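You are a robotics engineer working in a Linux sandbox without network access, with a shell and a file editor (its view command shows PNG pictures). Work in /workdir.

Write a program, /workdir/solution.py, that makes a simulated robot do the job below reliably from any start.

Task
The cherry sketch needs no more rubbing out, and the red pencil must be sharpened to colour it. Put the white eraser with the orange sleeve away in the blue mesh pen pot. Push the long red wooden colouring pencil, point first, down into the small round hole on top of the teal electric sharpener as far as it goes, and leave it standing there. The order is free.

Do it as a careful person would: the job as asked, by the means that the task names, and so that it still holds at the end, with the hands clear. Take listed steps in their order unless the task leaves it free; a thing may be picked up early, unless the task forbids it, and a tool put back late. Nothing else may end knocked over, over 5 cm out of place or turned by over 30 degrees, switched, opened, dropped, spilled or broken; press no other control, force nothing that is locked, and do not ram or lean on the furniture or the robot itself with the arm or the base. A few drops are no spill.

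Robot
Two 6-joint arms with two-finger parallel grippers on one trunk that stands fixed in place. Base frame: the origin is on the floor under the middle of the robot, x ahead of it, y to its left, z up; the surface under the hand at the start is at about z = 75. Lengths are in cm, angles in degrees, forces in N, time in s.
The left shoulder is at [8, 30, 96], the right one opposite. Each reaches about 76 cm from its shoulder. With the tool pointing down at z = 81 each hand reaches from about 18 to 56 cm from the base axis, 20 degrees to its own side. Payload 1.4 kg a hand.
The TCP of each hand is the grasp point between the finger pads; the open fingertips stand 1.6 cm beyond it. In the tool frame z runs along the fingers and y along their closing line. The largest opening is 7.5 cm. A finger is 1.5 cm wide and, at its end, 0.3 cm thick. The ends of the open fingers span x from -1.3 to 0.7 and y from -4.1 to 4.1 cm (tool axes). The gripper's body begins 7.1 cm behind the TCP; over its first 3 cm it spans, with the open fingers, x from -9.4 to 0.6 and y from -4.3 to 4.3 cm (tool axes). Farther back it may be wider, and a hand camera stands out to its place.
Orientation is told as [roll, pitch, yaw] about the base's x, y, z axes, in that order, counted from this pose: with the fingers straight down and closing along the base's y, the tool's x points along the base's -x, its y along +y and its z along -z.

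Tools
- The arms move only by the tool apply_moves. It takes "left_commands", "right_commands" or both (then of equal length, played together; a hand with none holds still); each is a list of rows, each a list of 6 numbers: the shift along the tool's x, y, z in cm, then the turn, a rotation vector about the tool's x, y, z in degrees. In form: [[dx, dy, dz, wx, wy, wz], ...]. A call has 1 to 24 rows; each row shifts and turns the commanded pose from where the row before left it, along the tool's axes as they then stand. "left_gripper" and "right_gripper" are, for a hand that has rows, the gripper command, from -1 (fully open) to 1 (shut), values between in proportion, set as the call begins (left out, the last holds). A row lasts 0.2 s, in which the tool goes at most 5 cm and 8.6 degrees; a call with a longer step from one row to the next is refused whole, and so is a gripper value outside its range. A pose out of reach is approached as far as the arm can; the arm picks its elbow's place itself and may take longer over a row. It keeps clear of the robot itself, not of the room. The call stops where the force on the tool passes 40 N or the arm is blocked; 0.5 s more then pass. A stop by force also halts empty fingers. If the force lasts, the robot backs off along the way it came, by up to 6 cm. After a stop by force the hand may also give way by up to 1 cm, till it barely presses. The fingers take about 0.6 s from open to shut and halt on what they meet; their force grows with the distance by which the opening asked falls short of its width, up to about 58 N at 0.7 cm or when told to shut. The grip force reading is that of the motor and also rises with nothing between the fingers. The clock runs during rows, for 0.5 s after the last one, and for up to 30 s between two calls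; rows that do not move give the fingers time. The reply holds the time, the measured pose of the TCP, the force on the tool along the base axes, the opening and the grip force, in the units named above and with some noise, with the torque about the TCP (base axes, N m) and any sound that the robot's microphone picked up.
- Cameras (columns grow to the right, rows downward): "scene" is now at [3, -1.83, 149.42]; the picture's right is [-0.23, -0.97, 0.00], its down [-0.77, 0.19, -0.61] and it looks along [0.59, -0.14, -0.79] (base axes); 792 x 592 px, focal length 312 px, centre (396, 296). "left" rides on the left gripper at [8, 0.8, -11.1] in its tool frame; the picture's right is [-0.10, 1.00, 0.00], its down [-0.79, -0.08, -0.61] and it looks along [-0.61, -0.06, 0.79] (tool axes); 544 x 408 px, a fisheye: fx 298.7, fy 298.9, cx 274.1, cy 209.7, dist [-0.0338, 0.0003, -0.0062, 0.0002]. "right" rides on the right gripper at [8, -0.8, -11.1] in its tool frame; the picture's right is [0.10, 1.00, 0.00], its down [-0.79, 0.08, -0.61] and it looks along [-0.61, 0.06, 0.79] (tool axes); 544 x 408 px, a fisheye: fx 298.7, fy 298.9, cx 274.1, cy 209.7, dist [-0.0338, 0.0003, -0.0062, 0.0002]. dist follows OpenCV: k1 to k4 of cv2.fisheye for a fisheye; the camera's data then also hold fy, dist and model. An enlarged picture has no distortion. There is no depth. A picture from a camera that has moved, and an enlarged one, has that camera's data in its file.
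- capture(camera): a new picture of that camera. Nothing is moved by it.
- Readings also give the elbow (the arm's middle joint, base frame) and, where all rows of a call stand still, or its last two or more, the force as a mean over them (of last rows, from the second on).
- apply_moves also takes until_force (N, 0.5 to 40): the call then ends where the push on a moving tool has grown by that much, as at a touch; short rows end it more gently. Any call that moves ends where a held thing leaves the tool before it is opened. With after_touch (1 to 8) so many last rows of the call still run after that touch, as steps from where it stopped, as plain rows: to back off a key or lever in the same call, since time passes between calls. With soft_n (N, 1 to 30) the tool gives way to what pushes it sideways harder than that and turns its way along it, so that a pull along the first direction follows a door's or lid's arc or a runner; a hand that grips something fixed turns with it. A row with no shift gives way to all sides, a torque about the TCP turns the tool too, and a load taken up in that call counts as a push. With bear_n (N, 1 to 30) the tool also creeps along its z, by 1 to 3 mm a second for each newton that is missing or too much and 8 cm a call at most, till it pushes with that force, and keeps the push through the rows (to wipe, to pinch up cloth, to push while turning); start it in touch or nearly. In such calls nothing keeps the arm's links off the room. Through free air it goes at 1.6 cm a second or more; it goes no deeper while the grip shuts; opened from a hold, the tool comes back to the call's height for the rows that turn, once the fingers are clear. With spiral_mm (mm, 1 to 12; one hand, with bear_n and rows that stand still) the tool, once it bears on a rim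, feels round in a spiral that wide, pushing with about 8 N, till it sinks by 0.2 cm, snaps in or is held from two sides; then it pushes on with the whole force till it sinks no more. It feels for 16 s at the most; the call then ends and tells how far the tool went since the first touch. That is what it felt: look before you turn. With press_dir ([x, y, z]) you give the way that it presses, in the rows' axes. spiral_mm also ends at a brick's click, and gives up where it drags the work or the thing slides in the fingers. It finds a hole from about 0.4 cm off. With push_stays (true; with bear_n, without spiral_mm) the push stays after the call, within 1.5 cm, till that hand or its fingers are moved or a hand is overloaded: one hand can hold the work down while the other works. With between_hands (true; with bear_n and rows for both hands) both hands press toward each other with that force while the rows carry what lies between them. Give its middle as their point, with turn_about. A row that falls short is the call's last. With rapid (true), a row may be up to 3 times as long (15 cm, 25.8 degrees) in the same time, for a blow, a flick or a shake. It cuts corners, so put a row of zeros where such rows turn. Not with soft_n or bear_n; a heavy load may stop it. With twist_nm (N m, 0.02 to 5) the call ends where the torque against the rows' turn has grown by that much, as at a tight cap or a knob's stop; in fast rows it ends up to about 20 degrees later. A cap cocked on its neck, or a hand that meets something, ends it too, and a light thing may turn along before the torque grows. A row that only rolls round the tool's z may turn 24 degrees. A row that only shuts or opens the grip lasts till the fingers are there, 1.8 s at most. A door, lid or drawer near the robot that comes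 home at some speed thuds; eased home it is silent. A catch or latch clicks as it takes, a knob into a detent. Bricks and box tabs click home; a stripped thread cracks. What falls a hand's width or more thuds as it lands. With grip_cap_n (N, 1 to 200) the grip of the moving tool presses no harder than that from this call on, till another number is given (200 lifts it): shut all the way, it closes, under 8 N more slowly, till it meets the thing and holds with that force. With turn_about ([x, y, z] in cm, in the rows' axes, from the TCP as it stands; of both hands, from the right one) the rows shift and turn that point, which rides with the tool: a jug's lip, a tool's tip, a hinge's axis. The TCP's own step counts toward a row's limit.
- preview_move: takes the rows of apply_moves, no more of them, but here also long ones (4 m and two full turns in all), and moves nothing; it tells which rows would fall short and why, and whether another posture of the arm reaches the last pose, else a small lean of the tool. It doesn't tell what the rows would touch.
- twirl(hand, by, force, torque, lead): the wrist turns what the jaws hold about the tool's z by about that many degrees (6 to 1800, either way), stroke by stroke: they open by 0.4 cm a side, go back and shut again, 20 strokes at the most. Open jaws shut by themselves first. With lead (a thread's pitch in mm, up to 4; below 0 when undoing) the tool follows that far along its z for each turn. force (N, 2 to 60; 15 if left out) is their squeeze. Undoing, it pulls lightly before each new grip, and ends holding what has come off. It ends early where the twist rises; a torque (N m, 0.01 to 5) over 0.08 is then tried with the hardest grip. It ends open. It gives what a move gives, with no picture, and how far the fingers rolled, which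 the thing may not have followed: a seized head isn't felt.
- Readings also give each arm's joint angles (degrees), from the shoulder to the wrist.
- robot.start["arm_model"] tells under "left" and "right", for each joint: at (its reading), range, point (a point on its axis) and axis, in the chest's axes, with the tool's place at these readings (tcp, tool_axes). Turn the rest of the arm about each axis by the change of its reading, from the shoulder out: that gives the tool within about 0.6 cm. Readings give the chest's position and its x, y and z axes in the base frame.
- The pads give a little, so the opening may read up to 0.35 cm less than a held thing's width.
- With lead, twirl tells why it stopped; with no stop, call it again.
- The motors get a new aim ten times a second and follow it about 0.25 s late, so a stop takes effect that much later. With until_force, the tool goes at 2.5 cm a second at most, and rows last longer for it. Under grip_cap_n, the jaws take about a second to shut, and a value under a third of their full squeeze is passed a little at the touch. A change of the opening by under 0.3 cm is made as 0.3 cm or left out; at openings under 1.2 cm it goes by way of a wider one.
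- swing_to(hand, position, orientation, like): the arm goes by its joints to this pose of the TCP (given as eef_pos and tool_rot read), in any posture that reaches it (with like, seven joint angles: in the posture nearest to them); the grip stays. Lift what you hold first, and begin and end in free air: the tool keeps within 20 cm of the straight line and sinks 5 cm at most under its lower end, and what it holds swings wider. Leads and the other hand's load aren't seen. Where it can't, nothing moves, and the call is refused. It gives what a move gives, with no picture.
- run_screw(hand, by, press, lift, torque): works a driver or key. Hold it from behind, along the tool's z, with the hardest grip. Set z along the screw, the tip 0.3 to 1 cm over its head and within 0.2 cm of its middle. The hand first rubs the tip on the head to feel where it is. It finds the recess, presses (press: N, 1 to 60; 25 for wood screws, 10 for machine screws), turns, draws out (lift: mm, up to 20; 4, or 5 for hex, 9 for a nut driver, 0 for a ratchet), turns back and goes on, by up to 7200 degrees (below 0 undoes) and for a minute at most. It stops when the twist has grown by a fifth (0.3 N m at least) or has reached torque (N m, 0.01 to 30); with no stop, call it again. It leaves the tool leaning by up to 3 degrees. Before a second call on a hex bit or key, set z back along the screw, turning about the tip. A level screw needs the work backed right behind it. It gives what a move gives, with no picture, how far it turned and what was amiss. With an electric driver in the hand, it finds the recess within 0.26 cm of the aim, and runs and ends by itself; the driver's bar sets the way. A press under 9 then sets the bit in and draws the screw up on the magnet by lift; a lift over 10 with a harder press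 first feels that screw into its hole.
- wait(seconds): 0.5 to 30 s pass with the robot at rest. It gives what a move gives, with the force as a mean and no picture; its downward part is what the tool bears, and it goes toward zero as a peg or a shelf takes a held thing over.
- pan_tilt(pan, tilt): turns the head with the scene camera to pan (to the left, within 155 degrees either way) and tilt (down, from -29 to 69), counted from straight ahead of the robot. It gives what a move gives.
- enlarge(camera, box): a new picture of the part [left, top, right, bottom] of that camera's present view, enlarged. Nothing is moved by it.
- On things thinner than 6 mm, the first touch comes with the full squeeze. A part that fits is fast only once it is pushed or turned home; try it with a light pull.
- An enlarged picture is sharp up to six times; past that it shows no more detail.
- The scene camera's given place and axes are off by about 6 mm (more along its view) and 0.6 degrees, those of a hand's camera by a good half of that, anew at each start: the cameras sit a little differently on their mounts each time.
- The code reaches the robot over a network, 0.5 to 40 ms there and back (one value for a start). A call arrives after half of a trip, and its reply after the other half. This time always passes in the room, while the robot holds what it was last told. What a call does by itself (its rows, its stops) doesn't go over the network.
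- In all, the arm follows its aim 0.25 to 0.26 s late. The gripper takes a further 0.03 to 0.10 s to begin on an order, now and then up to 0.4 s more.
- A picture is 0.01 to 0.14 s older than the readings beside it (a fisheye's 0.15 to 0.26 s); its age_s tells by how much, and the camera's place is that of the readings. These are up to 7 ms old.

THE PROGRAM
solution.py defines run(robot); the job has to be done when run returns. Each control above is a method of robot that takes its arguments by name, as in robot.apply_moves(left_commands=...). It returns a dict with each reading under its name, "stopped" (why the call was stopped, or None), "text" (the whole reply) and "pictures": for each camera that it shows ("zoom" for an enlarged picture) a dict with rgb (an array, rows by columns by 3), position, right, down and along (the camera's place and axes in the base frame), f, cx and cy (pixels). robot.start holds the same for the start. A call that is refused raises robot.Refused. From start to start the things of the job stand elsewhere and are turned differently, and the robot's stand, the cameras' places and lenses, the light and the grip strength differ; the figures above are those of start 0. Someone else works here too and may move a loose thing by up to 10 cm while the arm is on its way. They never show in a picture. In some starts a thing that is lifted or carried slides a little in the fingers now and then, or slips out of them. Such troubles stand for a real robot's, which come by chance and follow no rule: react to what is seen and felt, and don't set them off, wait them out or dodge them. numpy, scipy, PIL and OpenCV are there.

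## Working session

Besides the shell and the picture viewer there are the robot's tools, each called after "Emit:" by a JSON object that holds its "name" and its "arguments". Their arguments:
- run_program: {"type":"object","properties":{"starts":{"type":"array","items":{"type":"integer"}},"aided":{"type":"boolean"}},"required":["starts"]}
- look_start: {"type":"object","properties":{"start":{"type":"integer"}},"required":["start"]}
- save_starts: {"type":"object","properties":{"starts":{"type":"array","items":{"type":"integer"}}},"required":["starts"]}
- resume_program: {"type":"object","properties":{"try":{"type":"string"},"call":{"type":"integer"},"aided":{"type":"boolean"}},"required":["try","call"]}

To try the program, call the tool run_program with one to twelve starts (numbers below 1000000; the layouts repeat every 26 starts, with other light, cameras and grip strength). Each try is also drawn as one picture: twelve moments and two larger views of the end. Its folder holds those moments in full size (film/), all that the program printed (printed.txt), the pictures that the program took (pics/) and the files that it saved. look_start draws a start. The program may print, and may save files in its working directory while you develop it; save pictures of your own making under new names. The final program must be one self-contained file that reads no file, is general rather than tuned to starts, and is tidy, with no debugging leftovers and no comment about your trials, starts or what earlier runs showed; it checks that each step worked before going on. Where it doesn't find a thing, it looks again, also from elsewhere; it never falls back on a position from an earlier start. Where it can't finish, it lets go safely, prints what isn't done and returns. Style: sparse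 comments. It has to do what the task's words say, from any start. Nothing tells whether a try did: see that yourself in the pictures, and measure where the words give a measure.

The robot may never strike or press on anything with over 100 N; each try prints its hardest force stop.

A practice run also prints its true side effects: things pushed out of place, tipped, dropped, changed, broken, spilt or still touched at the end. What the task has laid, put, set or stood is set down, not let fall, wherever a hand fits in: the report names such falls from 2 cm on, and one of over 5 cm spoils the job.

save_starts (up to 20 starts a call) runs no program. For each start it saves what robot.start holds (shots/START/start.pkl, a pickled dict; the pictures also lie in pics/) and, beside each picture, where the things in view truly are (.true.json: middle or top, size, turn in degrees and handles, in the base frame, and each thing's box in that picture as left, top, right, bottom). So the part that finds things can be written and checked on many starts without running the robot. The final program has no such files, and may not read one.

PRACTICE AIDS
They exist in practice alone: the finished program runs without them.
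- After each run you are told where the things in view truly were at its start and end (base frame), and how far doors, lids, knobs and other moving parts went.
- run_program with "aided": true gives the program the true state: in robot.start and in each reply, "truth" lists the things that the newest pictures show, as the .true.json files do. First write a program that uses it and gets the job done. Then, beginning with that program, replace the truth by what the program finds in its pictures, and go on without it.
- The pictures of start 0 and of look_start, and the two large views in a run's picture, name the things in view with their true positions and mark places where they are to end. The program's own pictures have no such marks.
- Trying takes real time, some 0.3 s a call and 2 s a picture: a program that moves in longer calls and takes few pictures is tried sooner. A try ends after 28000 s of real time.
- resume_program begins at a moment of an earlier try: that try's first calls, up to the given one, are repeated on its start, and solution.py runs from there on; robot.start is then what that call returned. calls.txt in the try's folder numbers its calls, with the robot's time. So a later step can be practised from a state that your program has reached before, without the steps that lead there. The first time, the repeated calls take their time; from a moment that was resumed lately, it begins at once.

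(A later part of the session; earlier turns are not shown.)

View /workdir/runs/034_start7031/film.png

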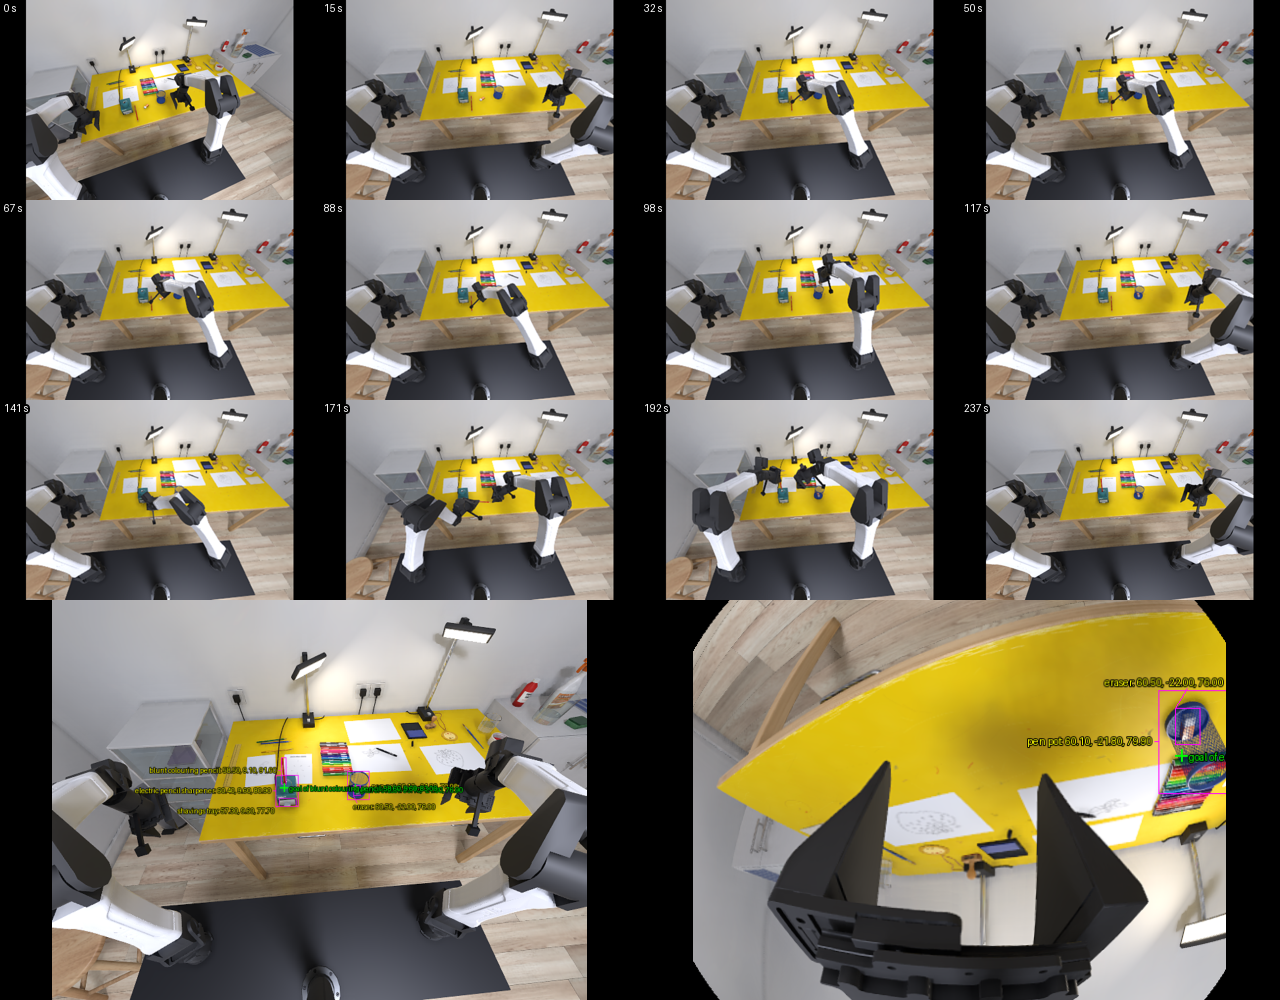

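Emit:
{"name": "run_program", "arguments": {"starts": [7032,7033,7034,7035,7036,7037,7038,7039,7040,7041,7042,7043]}}

```text
start 7032: the program ran to its end; ended at 179 s after 111 calls; force stops 0; side effects: none; picture: runs/035_start7032/film.png
truly, at the start (base frame, cm): eraser middle [50.3, -17.5, 75.6], turned -98.0 degrees; pen pot middle [50.1, -33.9, 79.9], turned 98.0 degrees; blunt colouring pencil middle [53.4, 3.0, 75.4], turned -90.0 degrees; sharpener's mouth top [59.0, 20.5, 83.0], turned -179.0 degrees; shavings tray middle [58.9, 21.8, 77.7], turned -179.0 degrees; electric pencil sharpener middle [59.0, 18.7, 80.9], turned -179.0 degrees; felt pen cap middle [71.1, -20.1, 75.6], turned -3.0 degrees; wine felt pen cap middle [72.5, -20.3, 75.6], turned 87.0 degrees; felt pen cap middle [73.9, -20.2, 75.6], turned -3.0 degrees; felt pen middle [71.4, -14.4, 75.6], turned -3.0 degrees; felt pen cap middle [75.2, -20.1, 75.6], turned -3.0 degrees; wine felt pen middle [72.8, -14.5, 75.6], turned 87.0 degrees; felt pen cap middle [76.8, -20.3, 75.6], turned -3.0 degrees; felt pen middle [74.2, -14.4, 75.6], turned -3.0 degrees; pencil sketch of cherries middle [78.5, 23.5, 75.0], its own corners [[67.5, 30.1, 75.0], [68.5, 15.4, 75.0], [89.5, 16.9, 75.0], [88.5, 31.6, 75.0]], 100% lying open; lime felt pen cap middle [78.1, -20.4, 75.6], turned -4.0 degrees
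truly, at the end (base frame, cm): eraser middle [50.2, -33.9, 76.0], turned 168.0 degrees; pen pot middle [50.1, -33.9, 79.9], turned 99.0 degrees; blunt colouring pencil middle [58.5, 20.9, 91.6], turned -32.0 degrees; sharpener's mouth top [59.0, 20.5, 83.0], turned -179.0 degrees; electric pencil sharpener middle [59.0, 18.7, 80.9], turned -179.0 degrees
truly, parts that move: left table drawer slides from 0 (shut) to 320 (open) mm: 0 at the start, 0 to 0 on the way, 0 at the end
Done.

start 7033: the program ran to its end; ended at 251 s after 166 calls; force stops 0; side effects: none; picture: runs/035_start7033/film.png
truly, at the start (base frame, cm): eraser middle [68.0, -4.3, 75.6], turned 173.0 degrees; pen pot middle [62.6, -38.6, 79.9], turned -38.0 degrees; blunt colouring pencil middle [53.4, 3.0, 75.4], turned -90.0 degrees; sharpener's mouth top [46.4, 23.7, 83.0], turned -148.0 degrees; electric pencil sharpener middle [47.3, 22.2, 80.9], turned -148.0 degrees; shavings tray middle [45.7, 24.8, 77.7], turned -148.0 degrees; felt pen cap middle [71.1, -20.1, 75.6], turned -3.0 degrees; wine felt pen cap middle [72.5, -20.3, 75.6], turned 87.0 degrees; felt pen cap middle [73.9, -20.2, 75.6], turned -3.0 degrees; felt pen middle [71.4, -14.4, 75.6], turned -3.0 degrees; felt pen cap middle [75.2, -20.1, 75.6], turned -3.0 degrees; wine felt pen middle [72.8, -14.5, 75.6], turned 87.0 degrees; felt pen cap middle [76.8, -20.3, 75.6], turned -3.0 degrees; felt pen middle [74.2, -14.4, 75.6], turned -3.0 degrees; lime felt pen cap middle [78.1, -20.4, 75.6], turned -4.0 degrees; pencil sketch of cherries middle [78.5, 23.5, 75.0], its own corners [[67.5, 30.1, 75.0], [68.5, 15.4, 75.0], [89.5, 16.9, 75.0], [88.5, 31.6, 75.0]], 100% lying open
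truly, at the end (base frame, cm): eraser middle [61.8, -38.3, 76.0], turned 173.0 degrees; pen pot middle [62.6, -38.6, 79.9], turned -38.0 degrees; blunt colouring pencil middle [46.8, 23.4, 91.6], turned -31.0 degrees; sharpener's mouth top [46.4, 23.7, 83.0], turned -148.0 degrees; shavings tray middle [45.7, 24.8, 77.7], turned -148.0 degrees; electric pencil sharpener middle [47.3, 22.2, 80.9], turned -148.0 degrees
truly, parts that move: left table drawer slides from 0 (shut) to 320 (open) mm: 0 at the start, 0 to 0 on the way, 0 at the end
Starting over: the eraser may have been moved
Done.

start 7034: the program ran to its end; ended at 178 s after 118 calls; force stops 0; side effects: none; picture: runs/035_start7034/film.png
truly, at the start (base frame, cm): eraser middle [54.2, -7.4, 75.6], turned -22.0 degrees; pen pot middle [47.0, -25.8, 79.9], turned -112.0 degrees; blunt colouring pencil middle [53.4, 3.0, 75.4], turned -90.0 degrees; sharpener's mouth top [51.0, 20.6, 83.0], turned 32.0 degrees; electric pencil sharpener middle [50.1, 22.1, 80.9], turned 32.0 degrees; shavings tray middle [51.7, 19.5, 77.7], turned 32.0 degrees; felt pen cap middle [71.1, -20.1, 75.6], turned -3.0 degrees; wine felt pen cap middle [72.5, -20.3, 75.6], turned 87.0 degrees; felt pen cap middle [73.9, -20.2, 75.6], turned -3.0 degrees; felt pen middle [71.4, -14.4, 75.6], turned -3.0 degrees; felt pen cap middle [75.2, -20.1, 75.6], turned -3.0 degrees; wine felt pen middle [72.8, -14.5, 75.6], turned 87.0 degrees; felt pen cap middle [76.8, -20.3, 75.6], turned -3.0 degrees; felt pen middle [74.2, -14.4, 75.6], turned -3.0 degrees; pencil sketch of cherries middle [78.5, 23.5, 75.0], its own corners [[67.5, 30.1, 75.0], [68.5, 15.4, 75.0], [89.5, 16.9, 75.0], [88.5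, 31.6, 75.0]], 100% lying open; lime felt pen cap middle [78.1, -20.4, 75.6], turned -4.0 degrees
truly, at the end (base frame, cm): eraser middle [47.4, -25.6, 76.0], turned 11.0 degrees; pen pot middle [47.0, -25.8, 79.9], turned -112.0 degrees; blunt colouring pencil middle [50.5, 20.7, 91.6], turned -53.0 degrees; sharpener's mouth top [51.0, 20.6, 83.0], turned 32.0 degrees; electric pencil sharpener middle [50.1, 22.1, 80.9], turned 32.0 degrees; shavings tray middle [51.7, 19.5, 77.7], turned 32.0 degrees
truly, parts that move: left table drawer slides from 0 (shut) to 320 (open) mm: 0 at the start, 0 to 0 on the way, 0 at the end
Done.

start 7035: the program ran to its end; ended at 187 s after 128 calls; force stops 0; side effects: none; picture: runs/035_start7035/film.png
truly, at the start (base frame, cm): eraser middle [51.5, -0.1, 75.6], turned -128.0 degrees; pen pot middle [48.1, -27.8, 79.9], turned -82.0 degrees; blunt colouring pencil middle [53.4, 8.0, 75.4], turned -90.0 degrees; sharpener's mouth top [59.0, 28.2, 83.0], turned -22.0 degrees; electric pencil sharpener middle [59.7, 29.9, 80.9], turned -22.0 degrees; shavings tray middle [58.5, 27.0, 77.7], turned -22.0 degrees; felt pen cap middle [71.1, -15.1, 75.6], turned -3.0 degrees; wine felt pen cap middle [72.5, -15.3, 75.6], turned 87.0 degrees; felt pen cap middle [73.9, -15.2, 75.6], turned -3.0 degrees; felt pen cap middle [75.2, -15.1, 75.6], turned -3.0 degrees; felt pen middle [71.4, -9.4, 75.6], turned -3.0 degrees; pencil sketch of cherries middle [78.5, 28.5, 75.0], its own corners [[67.5, 35.1, 75.0], [68.5, 20.4, 75.0], [89.5, 21.9, 75.0], [88.5, 36.6, 75.0]], 100% lying open; wine felt pen middle [72.8, -9.5, 75.6], turned 87.0 degrees; felt pen cap middle [76.8, -15.3, 75.6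], turned -3.0 degrees; left table drawer middle [63.7, 5.0, 65.5], slid to 0.0 (shut 0.0, open 32.0); felt pen middle [74.2, -9.4, 75.6], turned -3.0 degrees
truly, at the end (base frame, cm): eraser middle [57.0, -31.1, 76.0], turned 179.0 degrees; pen pot middle [57.2, -30.9, 79.9], turned -85.0 degrees; blunt colouring pencil middle [58.6, 28.7, 91.6], turned -23.0 degrees; sharpener's mouth top [59.1, 28.3, 83.0], turned -22.0 degrees; electric pencil sharpener middle [59.7, 29.9, 80.9], turned -22.0 degrees; shavings tray middle [58.6, 27.0, 77.7], turned -22.0 degrees; right table drawer middle [63.7, -65.0, 65.5], slid to 0.0 (shut 0.0, open 32.0)
truly, parts that move: left table drawer slides from 0 (shut) to 320 (open) mm: 0 at the start, 0 to 0 on the way, 0 at the end; right table drawer slides from 0 (shut) to 320 (open) mm: 0 at the start, 0 to 0 on the way, 0 at the end
Done.

start 7036: the program ran to its end; ended at 181 s after 116 calls; force stops 0; side effects: none; picture: runs/035_start7036/film.png
truly, at the start (base frame, cm): eraser middle [57.8, -0.8, 75.6], turned -136.0 degrees; pen pot middle [61.4, -10.0, 79.9], turned -17.0 degrees; blunt colouring pencil middle [53.4, 8.0, 75.4], turned -90.0 degrees; sharpener's mouth top [52.7, 27.3, 83.0], turned 167.0 degrees; electric pencil sharpener middle [52.3, 25.6, 80.9], turned 167.0 degrees; shavings tray middle [53.0, 28.6, 77.7], turned 167.0 degrees; felt pen cap middle [71.1, -15.1, 75.6], turned -3.0 degrees; wine felt pen cap middle [72.5, -15.3, 75.6], turned 87.0 degrees; felt pen cap middle [73.9, -15.2, 75.6], turned -3.0 degrees; felt pen cap middle [75.2, -15.1, 75.6], turned -3.0 degrees; felt pen middle [71.4, -9.4, 75.6], turned -3.0 degrees; pencil sketch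 of cherries middle [78.5, 28.5, 75.0], its own corners [[67.5, 35.1, 75.0], [68.5, 20.4, 75.0], [89.5, 21.9, 75.0], [88.5, 36.6, 75.0]], 100% lying open; wine felt pen middle [72.8, -9.5, 75.6], turned 87.0 degrees; left table drawer middle [63.7, 5.0, 65.5], slid to 0.0 (shut 0.0, open 32.0); felt pen cap middle [76.8, -15.3, 75.6], turned -3.0 degrees; felt pen middle [74.2, -9.4, 75.6], turned -3.0 degrees
truly, at the end (base frame, cm): eraser middle [60.7, -10.0, 76.0], turned -155.0 degrees; pen pot middle [61.3, -10.0, 79.9], turned -17.0 degrees; blunt colouring pencil middle [52.6, 26.8, 91.6], turned -53.0 degrees; sharpener's mouth top [52.7, 27.3, 83.0], turned 167.0 degrees; electric pencil sharpener middle [52.3, 25.6, 80.9], turned 167.0 degrees; right table drawer middle [63.7, -65.0, 65.5], slid to 0.0 (shut 0.0, open 32.0)
truly, parts that move: left table drawer slides from 0 (shut) to 320 (open) mm: 0 at the start, 0 to 0 on the way, 0 at the end; right table drawer slides from 0 (shut) to 320 (open) mm: 0 at the start, 0 to 0 on the way, 0 at the end
Done.

start 7037: the program ran to its end; ended at 319 s after 207 calls; force stops 0; side effects: none; picture: runs/035_start7037/film.png
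truly, at the start (base frame, cm): eraser middle [65.4, -9.1, 75.6], turned 92.0 degrees; pen pot middle [53.7, -21.7, 79.9], turned 128.0 degrees; blunt colouring pencil middle [53.4, -2.0, 75.4], turned -90.0 degrees; sharpener's mouth top [56.5, 18.1, 83.0], turned -173.0 degrees; shavings tray middle [56.3, 19.4, 77.7], turned -173.0 degrees; electric pencil sharpener middle [56.7, 16.3, 80.9], turned -173.0 degrees; felt pen cap middle [71.1, -25.1, 75.6], turned -3.0 degrees; wine felt pen cap middle [72.5, -25.3, 75.6], turned 87.0 degrees; felt pen middle [71.4, -19.4, 75.6], turned -3.0 degrees; felt pen cap middle [73.9, -25.2, 75.6], turned -3.0 degrees; wine felt pen middle [72.8, -19.5, 75.6], turned 87.0 degrees; felt pen cap middle [75.2, -25.1, 75.6], turned -3.0 degrees; felt pen middle [74.2, -19.4, 75.6], turned -3.0 degrees; felt pen cap middle [76.8, -25.3, 75.6], turned -3.0 degrees; felt pen middle [75.6, -19.4, 75.6], turned -3.0 degrees; lime felt pen cap middle [78.1, -25.4, 75.6], turned -4.0 degrees
truly, at the end (base frame, cm): eraser middle [52.6, -21.5, 76.0], turned 180.0 degrees; pen pot middle [53.2, -21.4, 79.9], turned 125.0 degrees; blunt colouring pencil middle [56.0, 18.3, 91.6], turned -58.0 degrees; sharpener's mouth top [56.5, 18.1, 83.0], turned -173.0 degrees; shavings tray middle [56.3, 19.4, 77.7], turned -173.0 degrees; electric pencil sharpener middle [56.7, 16.3, 80.9], turned -173.0 degrees
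truly, parts that move: left table drawer slides from 0 (shut) to 320 (open) mm: 0 at the start, 0 to 0 on the way, 0 at the end
Starting over: the eraser cannot go into the pot as it is held
Done.

start 7038: the program ran to its end; ended at 238 s after 142 calls; force stops 0; side effects: none; picture: runs/035_start7038/film.png
truly, at the start (base frame, cm): eraser middle [51.4, -9.1, 75.6], turned -57.0 degrees; pen pot middle [50.9, -22.2, 79.9], turned -122.0 degrees; blunt colouring pencil middle [48.4, 3.0, 75.4], turned -90.0 degrees; sharpener's mouth top [49.7, 13.2, 83.0], turned 52.0 degrees; electric pencil sharpener middle [48.3, 14.3, 80.9], turned 52.0 degrees; shavings tray middle [50.8, 12.4, 77.7], turned 52.0 degrees; felt pen cap middle [66.1, -20.1, 75.6], turned -3.0 degrees; wine felt pen cap middle [67.5, -20.3, 75.6], turned 87.0 degrees; felt pen cap middle [68.9, -20.2, 75.6], turned -3.0 degrees; felt pen middle [66.4, -14.4, 75.6], turned -3.0 degrees; felt pen cap middle [70.2, -20.1, 75.6], turned -3.0 degrees; wine felt pen middle [67.8, -14.5, 75.6], turned 87.0 degrees; felt pen cap middle [71.8, -20.3, 75.6], turned -3.0 degrees; felt pen middle [69.2, -14.4, 75.6], turned -3.0 degrees; lime felt pen cap middle [73.1, -20.4, 75.6], turned -4.0 degrees; pencil sketch of cherries middle [73.5, 23.5, 75.0], its own corners [[62.5, 30.1, 75.0], [63.5, 15.4, 75.0], [84.5, 16.9, 75.0], [83.5, 31.6, 75.0]], 100% lying open
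truly, at the end (base frame, cm): eraser middle [53.1, -16.6, 76.0], turned -155.0 degrees; pen pot middle [52.4, -16.8, 79.9], turned -123.0 degrees; blunt colouring pencil middle [49.6, 13.5, 91.6], turned -64.0 degrees; sharpener's mouth top [49.8, 13.1, 83.0], turned 53.0 degrees; electric pencil sharpener middle [48.3, 14.2, 80.9], turned 53.0 degrees; felt pen cap middle [66.1, -20.1, 75.6], turned -3.0 degrees; wine felt pen cap middle [67.5, -20.3, 75.6], turned 87.0 degrees; right table drawer middle [58.7, -70.0, 65.5], slid to 0.0 (shut 0.0, open 32.0); felt pen cap middle [68.9, -20.2, 75.6], turned -3.0 degrees; begun strawberry drawing middle [77.1, -37.6, 75.0], its own corners [[67.0, -22.5, 75.0], [66.3, -52.1, 75.0], [87.2, -52.7, 75.0], [88.0, -23.0, 75.0]], 100% lying open; felt pen cap middle [70.2, -20.1, 75.6], turned -3.0 degrees
truly, parts that move: right table drawer slides from 0 (shut) to 320 (open) mm: 0 at the start, 0 to 0 on the way, 0 at the end; left table drawer slides from 0 (shut) to 320 (open) mm: 0 at the start, 0 to 0 on the way, 0 at the end
Starting over: the pen pot or the sharpener has been moved
Starting over: the pencil may have been moved
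Done.

start 7039: the program ran to its end; ended at 186 s after 114 calls; force stops 0; side effects: none; picture: runs/035_start7039/film.png
truly, at the start (base frame, cm): eraser middle [47.8, -11.3, 75.6], turned 173.0 degrees; pen pot middle [52.5, -31.3, 79.9], turned 11.0 degrees; blunt colouring pencil middle [48.4, -2.0, 75.4], turned -90.0 degrees; sharpener's mouth top [53.9, 17.1, 83.0], turned 1.0 degrees; electric pencil sharpener middle [53.9, 18.9, 80.9], turned 1.0 degrees; shavings tray middle [54.0, 15.8, 77.7], turned 1.0 degrees; felt pen cap middle [66.1, -25.1, 75.6], turned -3.0 degrees; wine felt pen cap middle [67.5, -25.3, 75.6], turned 87.0 degrees; felt pen middle [66.4, -19.4, 75.6], turned -3.0 degrees; felt pen cap middle [68.9, -25.2, 75.6], turned -3.0 degrees; wine felt pen middle [67.8, -19.5, 75.6], turned 87.0 degrees; felt pen cap middle [70.2, -25.1, 75.6], turned -3.0 degrees; felt pen middle [69.2, -19.4, 75.6], turned -3.0 degrees; felt pen cap middle [71.8, -25.3, 75.6], turned -3.0 degrees; felt pen middle [70.6, -19.4, 75.6], turned -3.0 degrees; lime felt pen cap middle [73.1, -25.4, 75.6], turned -4.0 degrees
truly, at the end (base frame, cm): eraser middle [52.7, -31.2, 76.0], turned 179.0 degrees; pen pot middle [52.4, -31.2, 79.9], turned 11.0 degrees; blunt colouring pencil middle [53.9, 17.7, 91.6], turned -63.0 degrees; sharpener's mouth top [54.0, 17.1, 83.0], turned 1.0 degrees; electric pencil sharpener middle [53.9, 18.9, 80.9], turned 1.0 degrees; shavings tray middle [54.0, 15.8, 77.7], turned 1.0 degrees; pencil shaving middle [55.9, 16.8, 76.4], turned 141.0 degrees; felt pen cap middle [66.1, -25.1, 75.6], turned -3.0 degrees; wine felt pen cap middle [67.5, -25.3, 75.6], turned 87.0 degrees; felt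 pen cap middle [68.9, -25.2, 75.6], turned -3.0 degrees; felt pen cap middle [70.2, -25.1, 75.6], turned -3.0 degrees
truly, parts that move: left table drawer slides from 0 (shut) to 320 (open) mm: 0 at the start, 0 to 0 on the way, 0 at the end
Done.

start 7040: the program ran to its end; ended at 207 s after 141 calls; force stops 0; side effects: none; picture: runs/035_start7040/film.png
truly, at the start (base frame, cm): eraser middle [62.9, -13.5, 75.6], turned 136.0 degrees; pen pot middle [50.1, -32.4, 79.9], turned -150.0 degrees; blunt colouring pencil middle [53.4, 3.0, 75.4], turned -90.0 degrees; sharpener's mouth top [56.8, 15.3, 83.0], turned -121.0 degrees; shavings tray middle [55.6, 16.0, 77.7], turned -121.0 degrees; electric pencil sharpener middle [58.3, 14.4, 80.9], turned -121.0 degrees; felt pen cap middle [71.1, -20.1, 75.6], turned -3.0 degrees; wine felt pen cap middle [72.5, -20.3, 75.6], turned 87.0 degrees; felt pen cap middle [73.9, -20.2, 75.6], turned -3.0 degrees; felt pen middle [71.4, -14.4, 75.6], turned -3.0 degrees; felt pen cap middle [75.2, -20.1, 75.6], turned -3.0 degrees; wine felt pen middle [72.8, -14.5, 75.6], turned 87.0 degrees; felt pen cap middle [76.8, -20.3, 75.6], turned -3.0 degrees; felt pen middle [74.2, -14.4, 75.6], turned -3.0 degrees; lime felt pen cap middle [78.1, -20.4, 75.6], turned -4.0 degrees; felt pen middle [75.6, -14.4, 75.6], turned -3.0 degrees
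truly, at the end (base frame, cm): eraser middle [49.3, -32.8, 76.0], turned -179.0 degrees; pen pot middle [50.0, -32.4, 79.9], turned -149.0 degrees; blunt colouring pencil middle [57.1, 15.3, 91.7], turned -48.0 degrees; sharpener's mouth top [56.8, 15.3, 83.0], turned -121.0 degrees; shavings tray middle [55.6, 16.0, 77.7], turned -121.0 degrees; electric pencil sharpener middle [58.3, 14.4, 80.9], turned -121.0 degrees
truly, parts that move: left table drawer slides from 0 (shut) to 320 (open) mm: 0 at the start, 0 to 0 on the way, 0 at the end
Done.

start 7041: the program ran to its end; ended at 178 s after 112 calls; force stops 0; side effects: none; picture: runs/035_start7041/film.png
truly, at the start (base frame, cm): eraser middle [52.1, 1.1, 75.6], turned -30.0 degrees; pen pot middle [42.1, -26.1, 79.9], turned -155.0 degrees; blunt colouring pencil middle [48.4, 8.0, 75.4], turned -90.0 degrees; sharpener's mouth top [54.4, 18.0, 83.0], turned 175.0 degrees; shavings tray middle [54.5, 19.3, 77.7], turned 175.0 degrees; electric pencil sharpener middle [54.2, 16.2, 80.9], turned 175.0 degrees; felt pen cap middle [66.1, -15.1, 75.6], turned -3.0 degrees; wine felt pen cap middle [67.5, -15.3, 75.6], turned 87.0 degrees; felt pen cap middle [68.9, -15.2, 75.6], turned -3.0 degrees; felt pen cap middle [70.2, -15.1, 75.6], turned -3.0 degrees; pencil sketch of cherries middle [73.5, 28.5, 75.0], its own corners [[62.5, 35.1, 75.0], [63.5, 20.4, 75.0], [84.5, 21.9, 75.0], [83.5, 36.6, 75.0]], 100% lying open; felt pen middle [66.4, -9.4, 75.6], turned -3.0 degrees; felt pen cap middle [71.8, -15.3, 75.6], turned -3.0 degrees; wine felt pen middle [67.8, -9.5, 75.6], turned 87.0 degrees; lime felt pen cap middle [73.1, -15.4, 75.6], turned -4.0 degrees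; felt pen middle [69.2, -9.4, 75.6], turned -3.0 degrees
truly, at the end (base frame, cm): eraser middle [41.0, -34.3, 76.0], turned -9.0 degrees; pen pot middle [41.4, -33.3, 79.9], turned -157.0 degrees; blunt colouring pencil middle [54.6, 18.5, 91.6], turned -60.0 degrees; sharpener's mouth top [54.4, 18.0, 83.0], turned 175.0 degrees; electric pencil sharpener middle [54.2, 16.2, 80.9], turned 175.0 degrees; right table drawer middle [58.7, -65.0, 65.5], slid to 0.0 (shut 0.0, open 32.0); pencil sketch of cherries middle [73.5, 28.5, 75.0], its own corners [[62.5, 35.1, 75.0], [63.5, 20.4, 75.0], [84.5, 21.9, 75.0], [83.5, 36.6, 75.0]], 100% lying open
truly, parts that move: right table drawer slides from 0 (shut) to 320 (open) mm: 0 at the start, 0 to 0 on the way, 0 at the end; left table drawer slides from 0 (shut) to 320 (open) mm: 0 at the start, 0 to 0 on the way, 0 at the end
Done.

start 7042: the program ran to its end; ended at 200 s after 125 calls; force stops 0; side effects: none; picture: runs/035_start7042/film.png
truly, at the start (base frame, cm): eraser middle [51.8, -10.3, 75.6], turned 134.0 degrees; pen pot middle [55.0, -20.1, 79.9], turned 126.0 degrees; blunt colouring pencil middle [53.4, 3.0, 75.4], turned -90.0 degrees; sharpener's mouth top [48.9, 26.0, 83.0], turned 139.0 degrees; electric pencil sharpener middle [47.7, 24.7, 80.9], turned 139.0 degrees; felt pen cap middle [71.1, -20.1, 75.6], turned -3.0 degrees; wine felt pen cap middle [72.5, -20.3, 75.6], turned 87.0 degrees; felt pen cap middle [73.9, -20.2, 75.6], turned -3.0 degrees; felt pen middle [71.4, -14.4, 75.6], turned -3.0 degrees; felt pen cap middle [75.2, -20.1, 75.6], turned -3.0 degrees; wine felt pen middle [72.8, -14.5, 75.6], turned 87.0 degrees; felt pen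 cap middle [76.8, -20.3, 75.6], turned -3.0 degrees; felt pen middle [74.2, -14.4, 75.6], turned -3.0 degrees; lime felt pen cap middle [78.1, -20.4, 75.6], turned -4.0 degrees; felt pen middle [75.6, -14.4, 75.6], turned -3.0 degrees; pencil sketch of cherries middle [78.5, 23.5, 75.0], its own corners [[67.5, 30.1, 75.0], [68.5, 15.4, 75.0], [89.5, 16.9, 75.0], [88.5, 31.6, 75.0]], 100% lying open
truly, at the end (base frame, cm): eraser middle [48.9, -22.1, 76.0], turned 13.0 degrees; pen pot middle [48.1, -22.2, 79.9], turned 124.0 degrees; blunt colouring pencil middle [48.5, 25.7, 91.6], turned -51.0 degrees; sharpener's mouth top [48.9, 26.0, 83.0], turned 139.0 degrees; electric pencil sharpener middle [47.7, 24.7, 80.9], turned 139.0 degrees
truly, parts that move: left table drawer slides from 0 (shut) to 320 (open) mm: 0 at the start, 0 to 0 on the way, 0 at the end
Starting over: the pen pot or the sharpener has been moved
Done.

start 7043: the program ran to its end; ended at 213 s after 136 calls; force stops 0; side effects: none; picture: runs/035_start7043/film.png
truly, at the start (base frame, cm): eraser middle [55.4, -11.8, 75.6], turned 85.0 degrees; pen pot middle [61.5, -21.9, 79.9], turned -130.0 degrees; blunt colouring pencil middle [53.4, 3.0, 75.4], turned -90.0 degrees; sharpener's mouth top [53.4, 12.8, 83.0], turned 74.0 degrees; electric pencil sharpener middle [51.7, 13.3, 80.9], turned 74.0 degrees; shavings tray middle [54.7, 12.4, 77.7], turned 74.0 degrees; felt pen cap middle [71.1, -20.1, 75.6], turned -3.0 degrees; wine felt pen cap middle [72.5, -20.3, 75.6], turned 87.0 degrees; felt pen cap middle [73.9, -20.2, 75.6], turned -3.0 degrees; felt pen middle [71.4, -14.4, 75.6], turned -3.0 degrees; felt pen cap middle [75.2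, -20.1, 75.6], turned -3.0 degrees; wine felt pen middle [72.8, -14.5, 75.6], turned 87.0 degrees; felt pen cap middle [76.8, -20.3, 75.6], turned -3.0 degrees; felt pen middle [74.2, -14.4, 75.6], turned -3.0 degrees; lime felt pen cap middle [78.1, -20.4, 75.6], turned -4.0 degrees; felt pen middle [75.6, -14.4, 75.6], turned -3.0 degrees
truly, at the end (base frame, cm): eraser middle [62.4, -21.9, 76.0], turned 7.0 degrees; pen pot middle [61.5, -21.9, 79.9], turned -130.0 degrees; blunt colouring pencil middle [52.9, 13.0, 91.6], turned -58.0 degrees; sharpener's mouth top [53.4, 12.8, 83.0], turned 74.0 degrees; electric pencil sharpener middle [51.7, 13.3, 80.9], turned 74.0 degrees
truly, parts that move: left table drawer slides from 0 (shut) to 320 (open) mm: 0 at the start, 0 to 0 on the way, 0 at the end
Starting over: the pencil had first to be pushed clear of the cord
Done.
```

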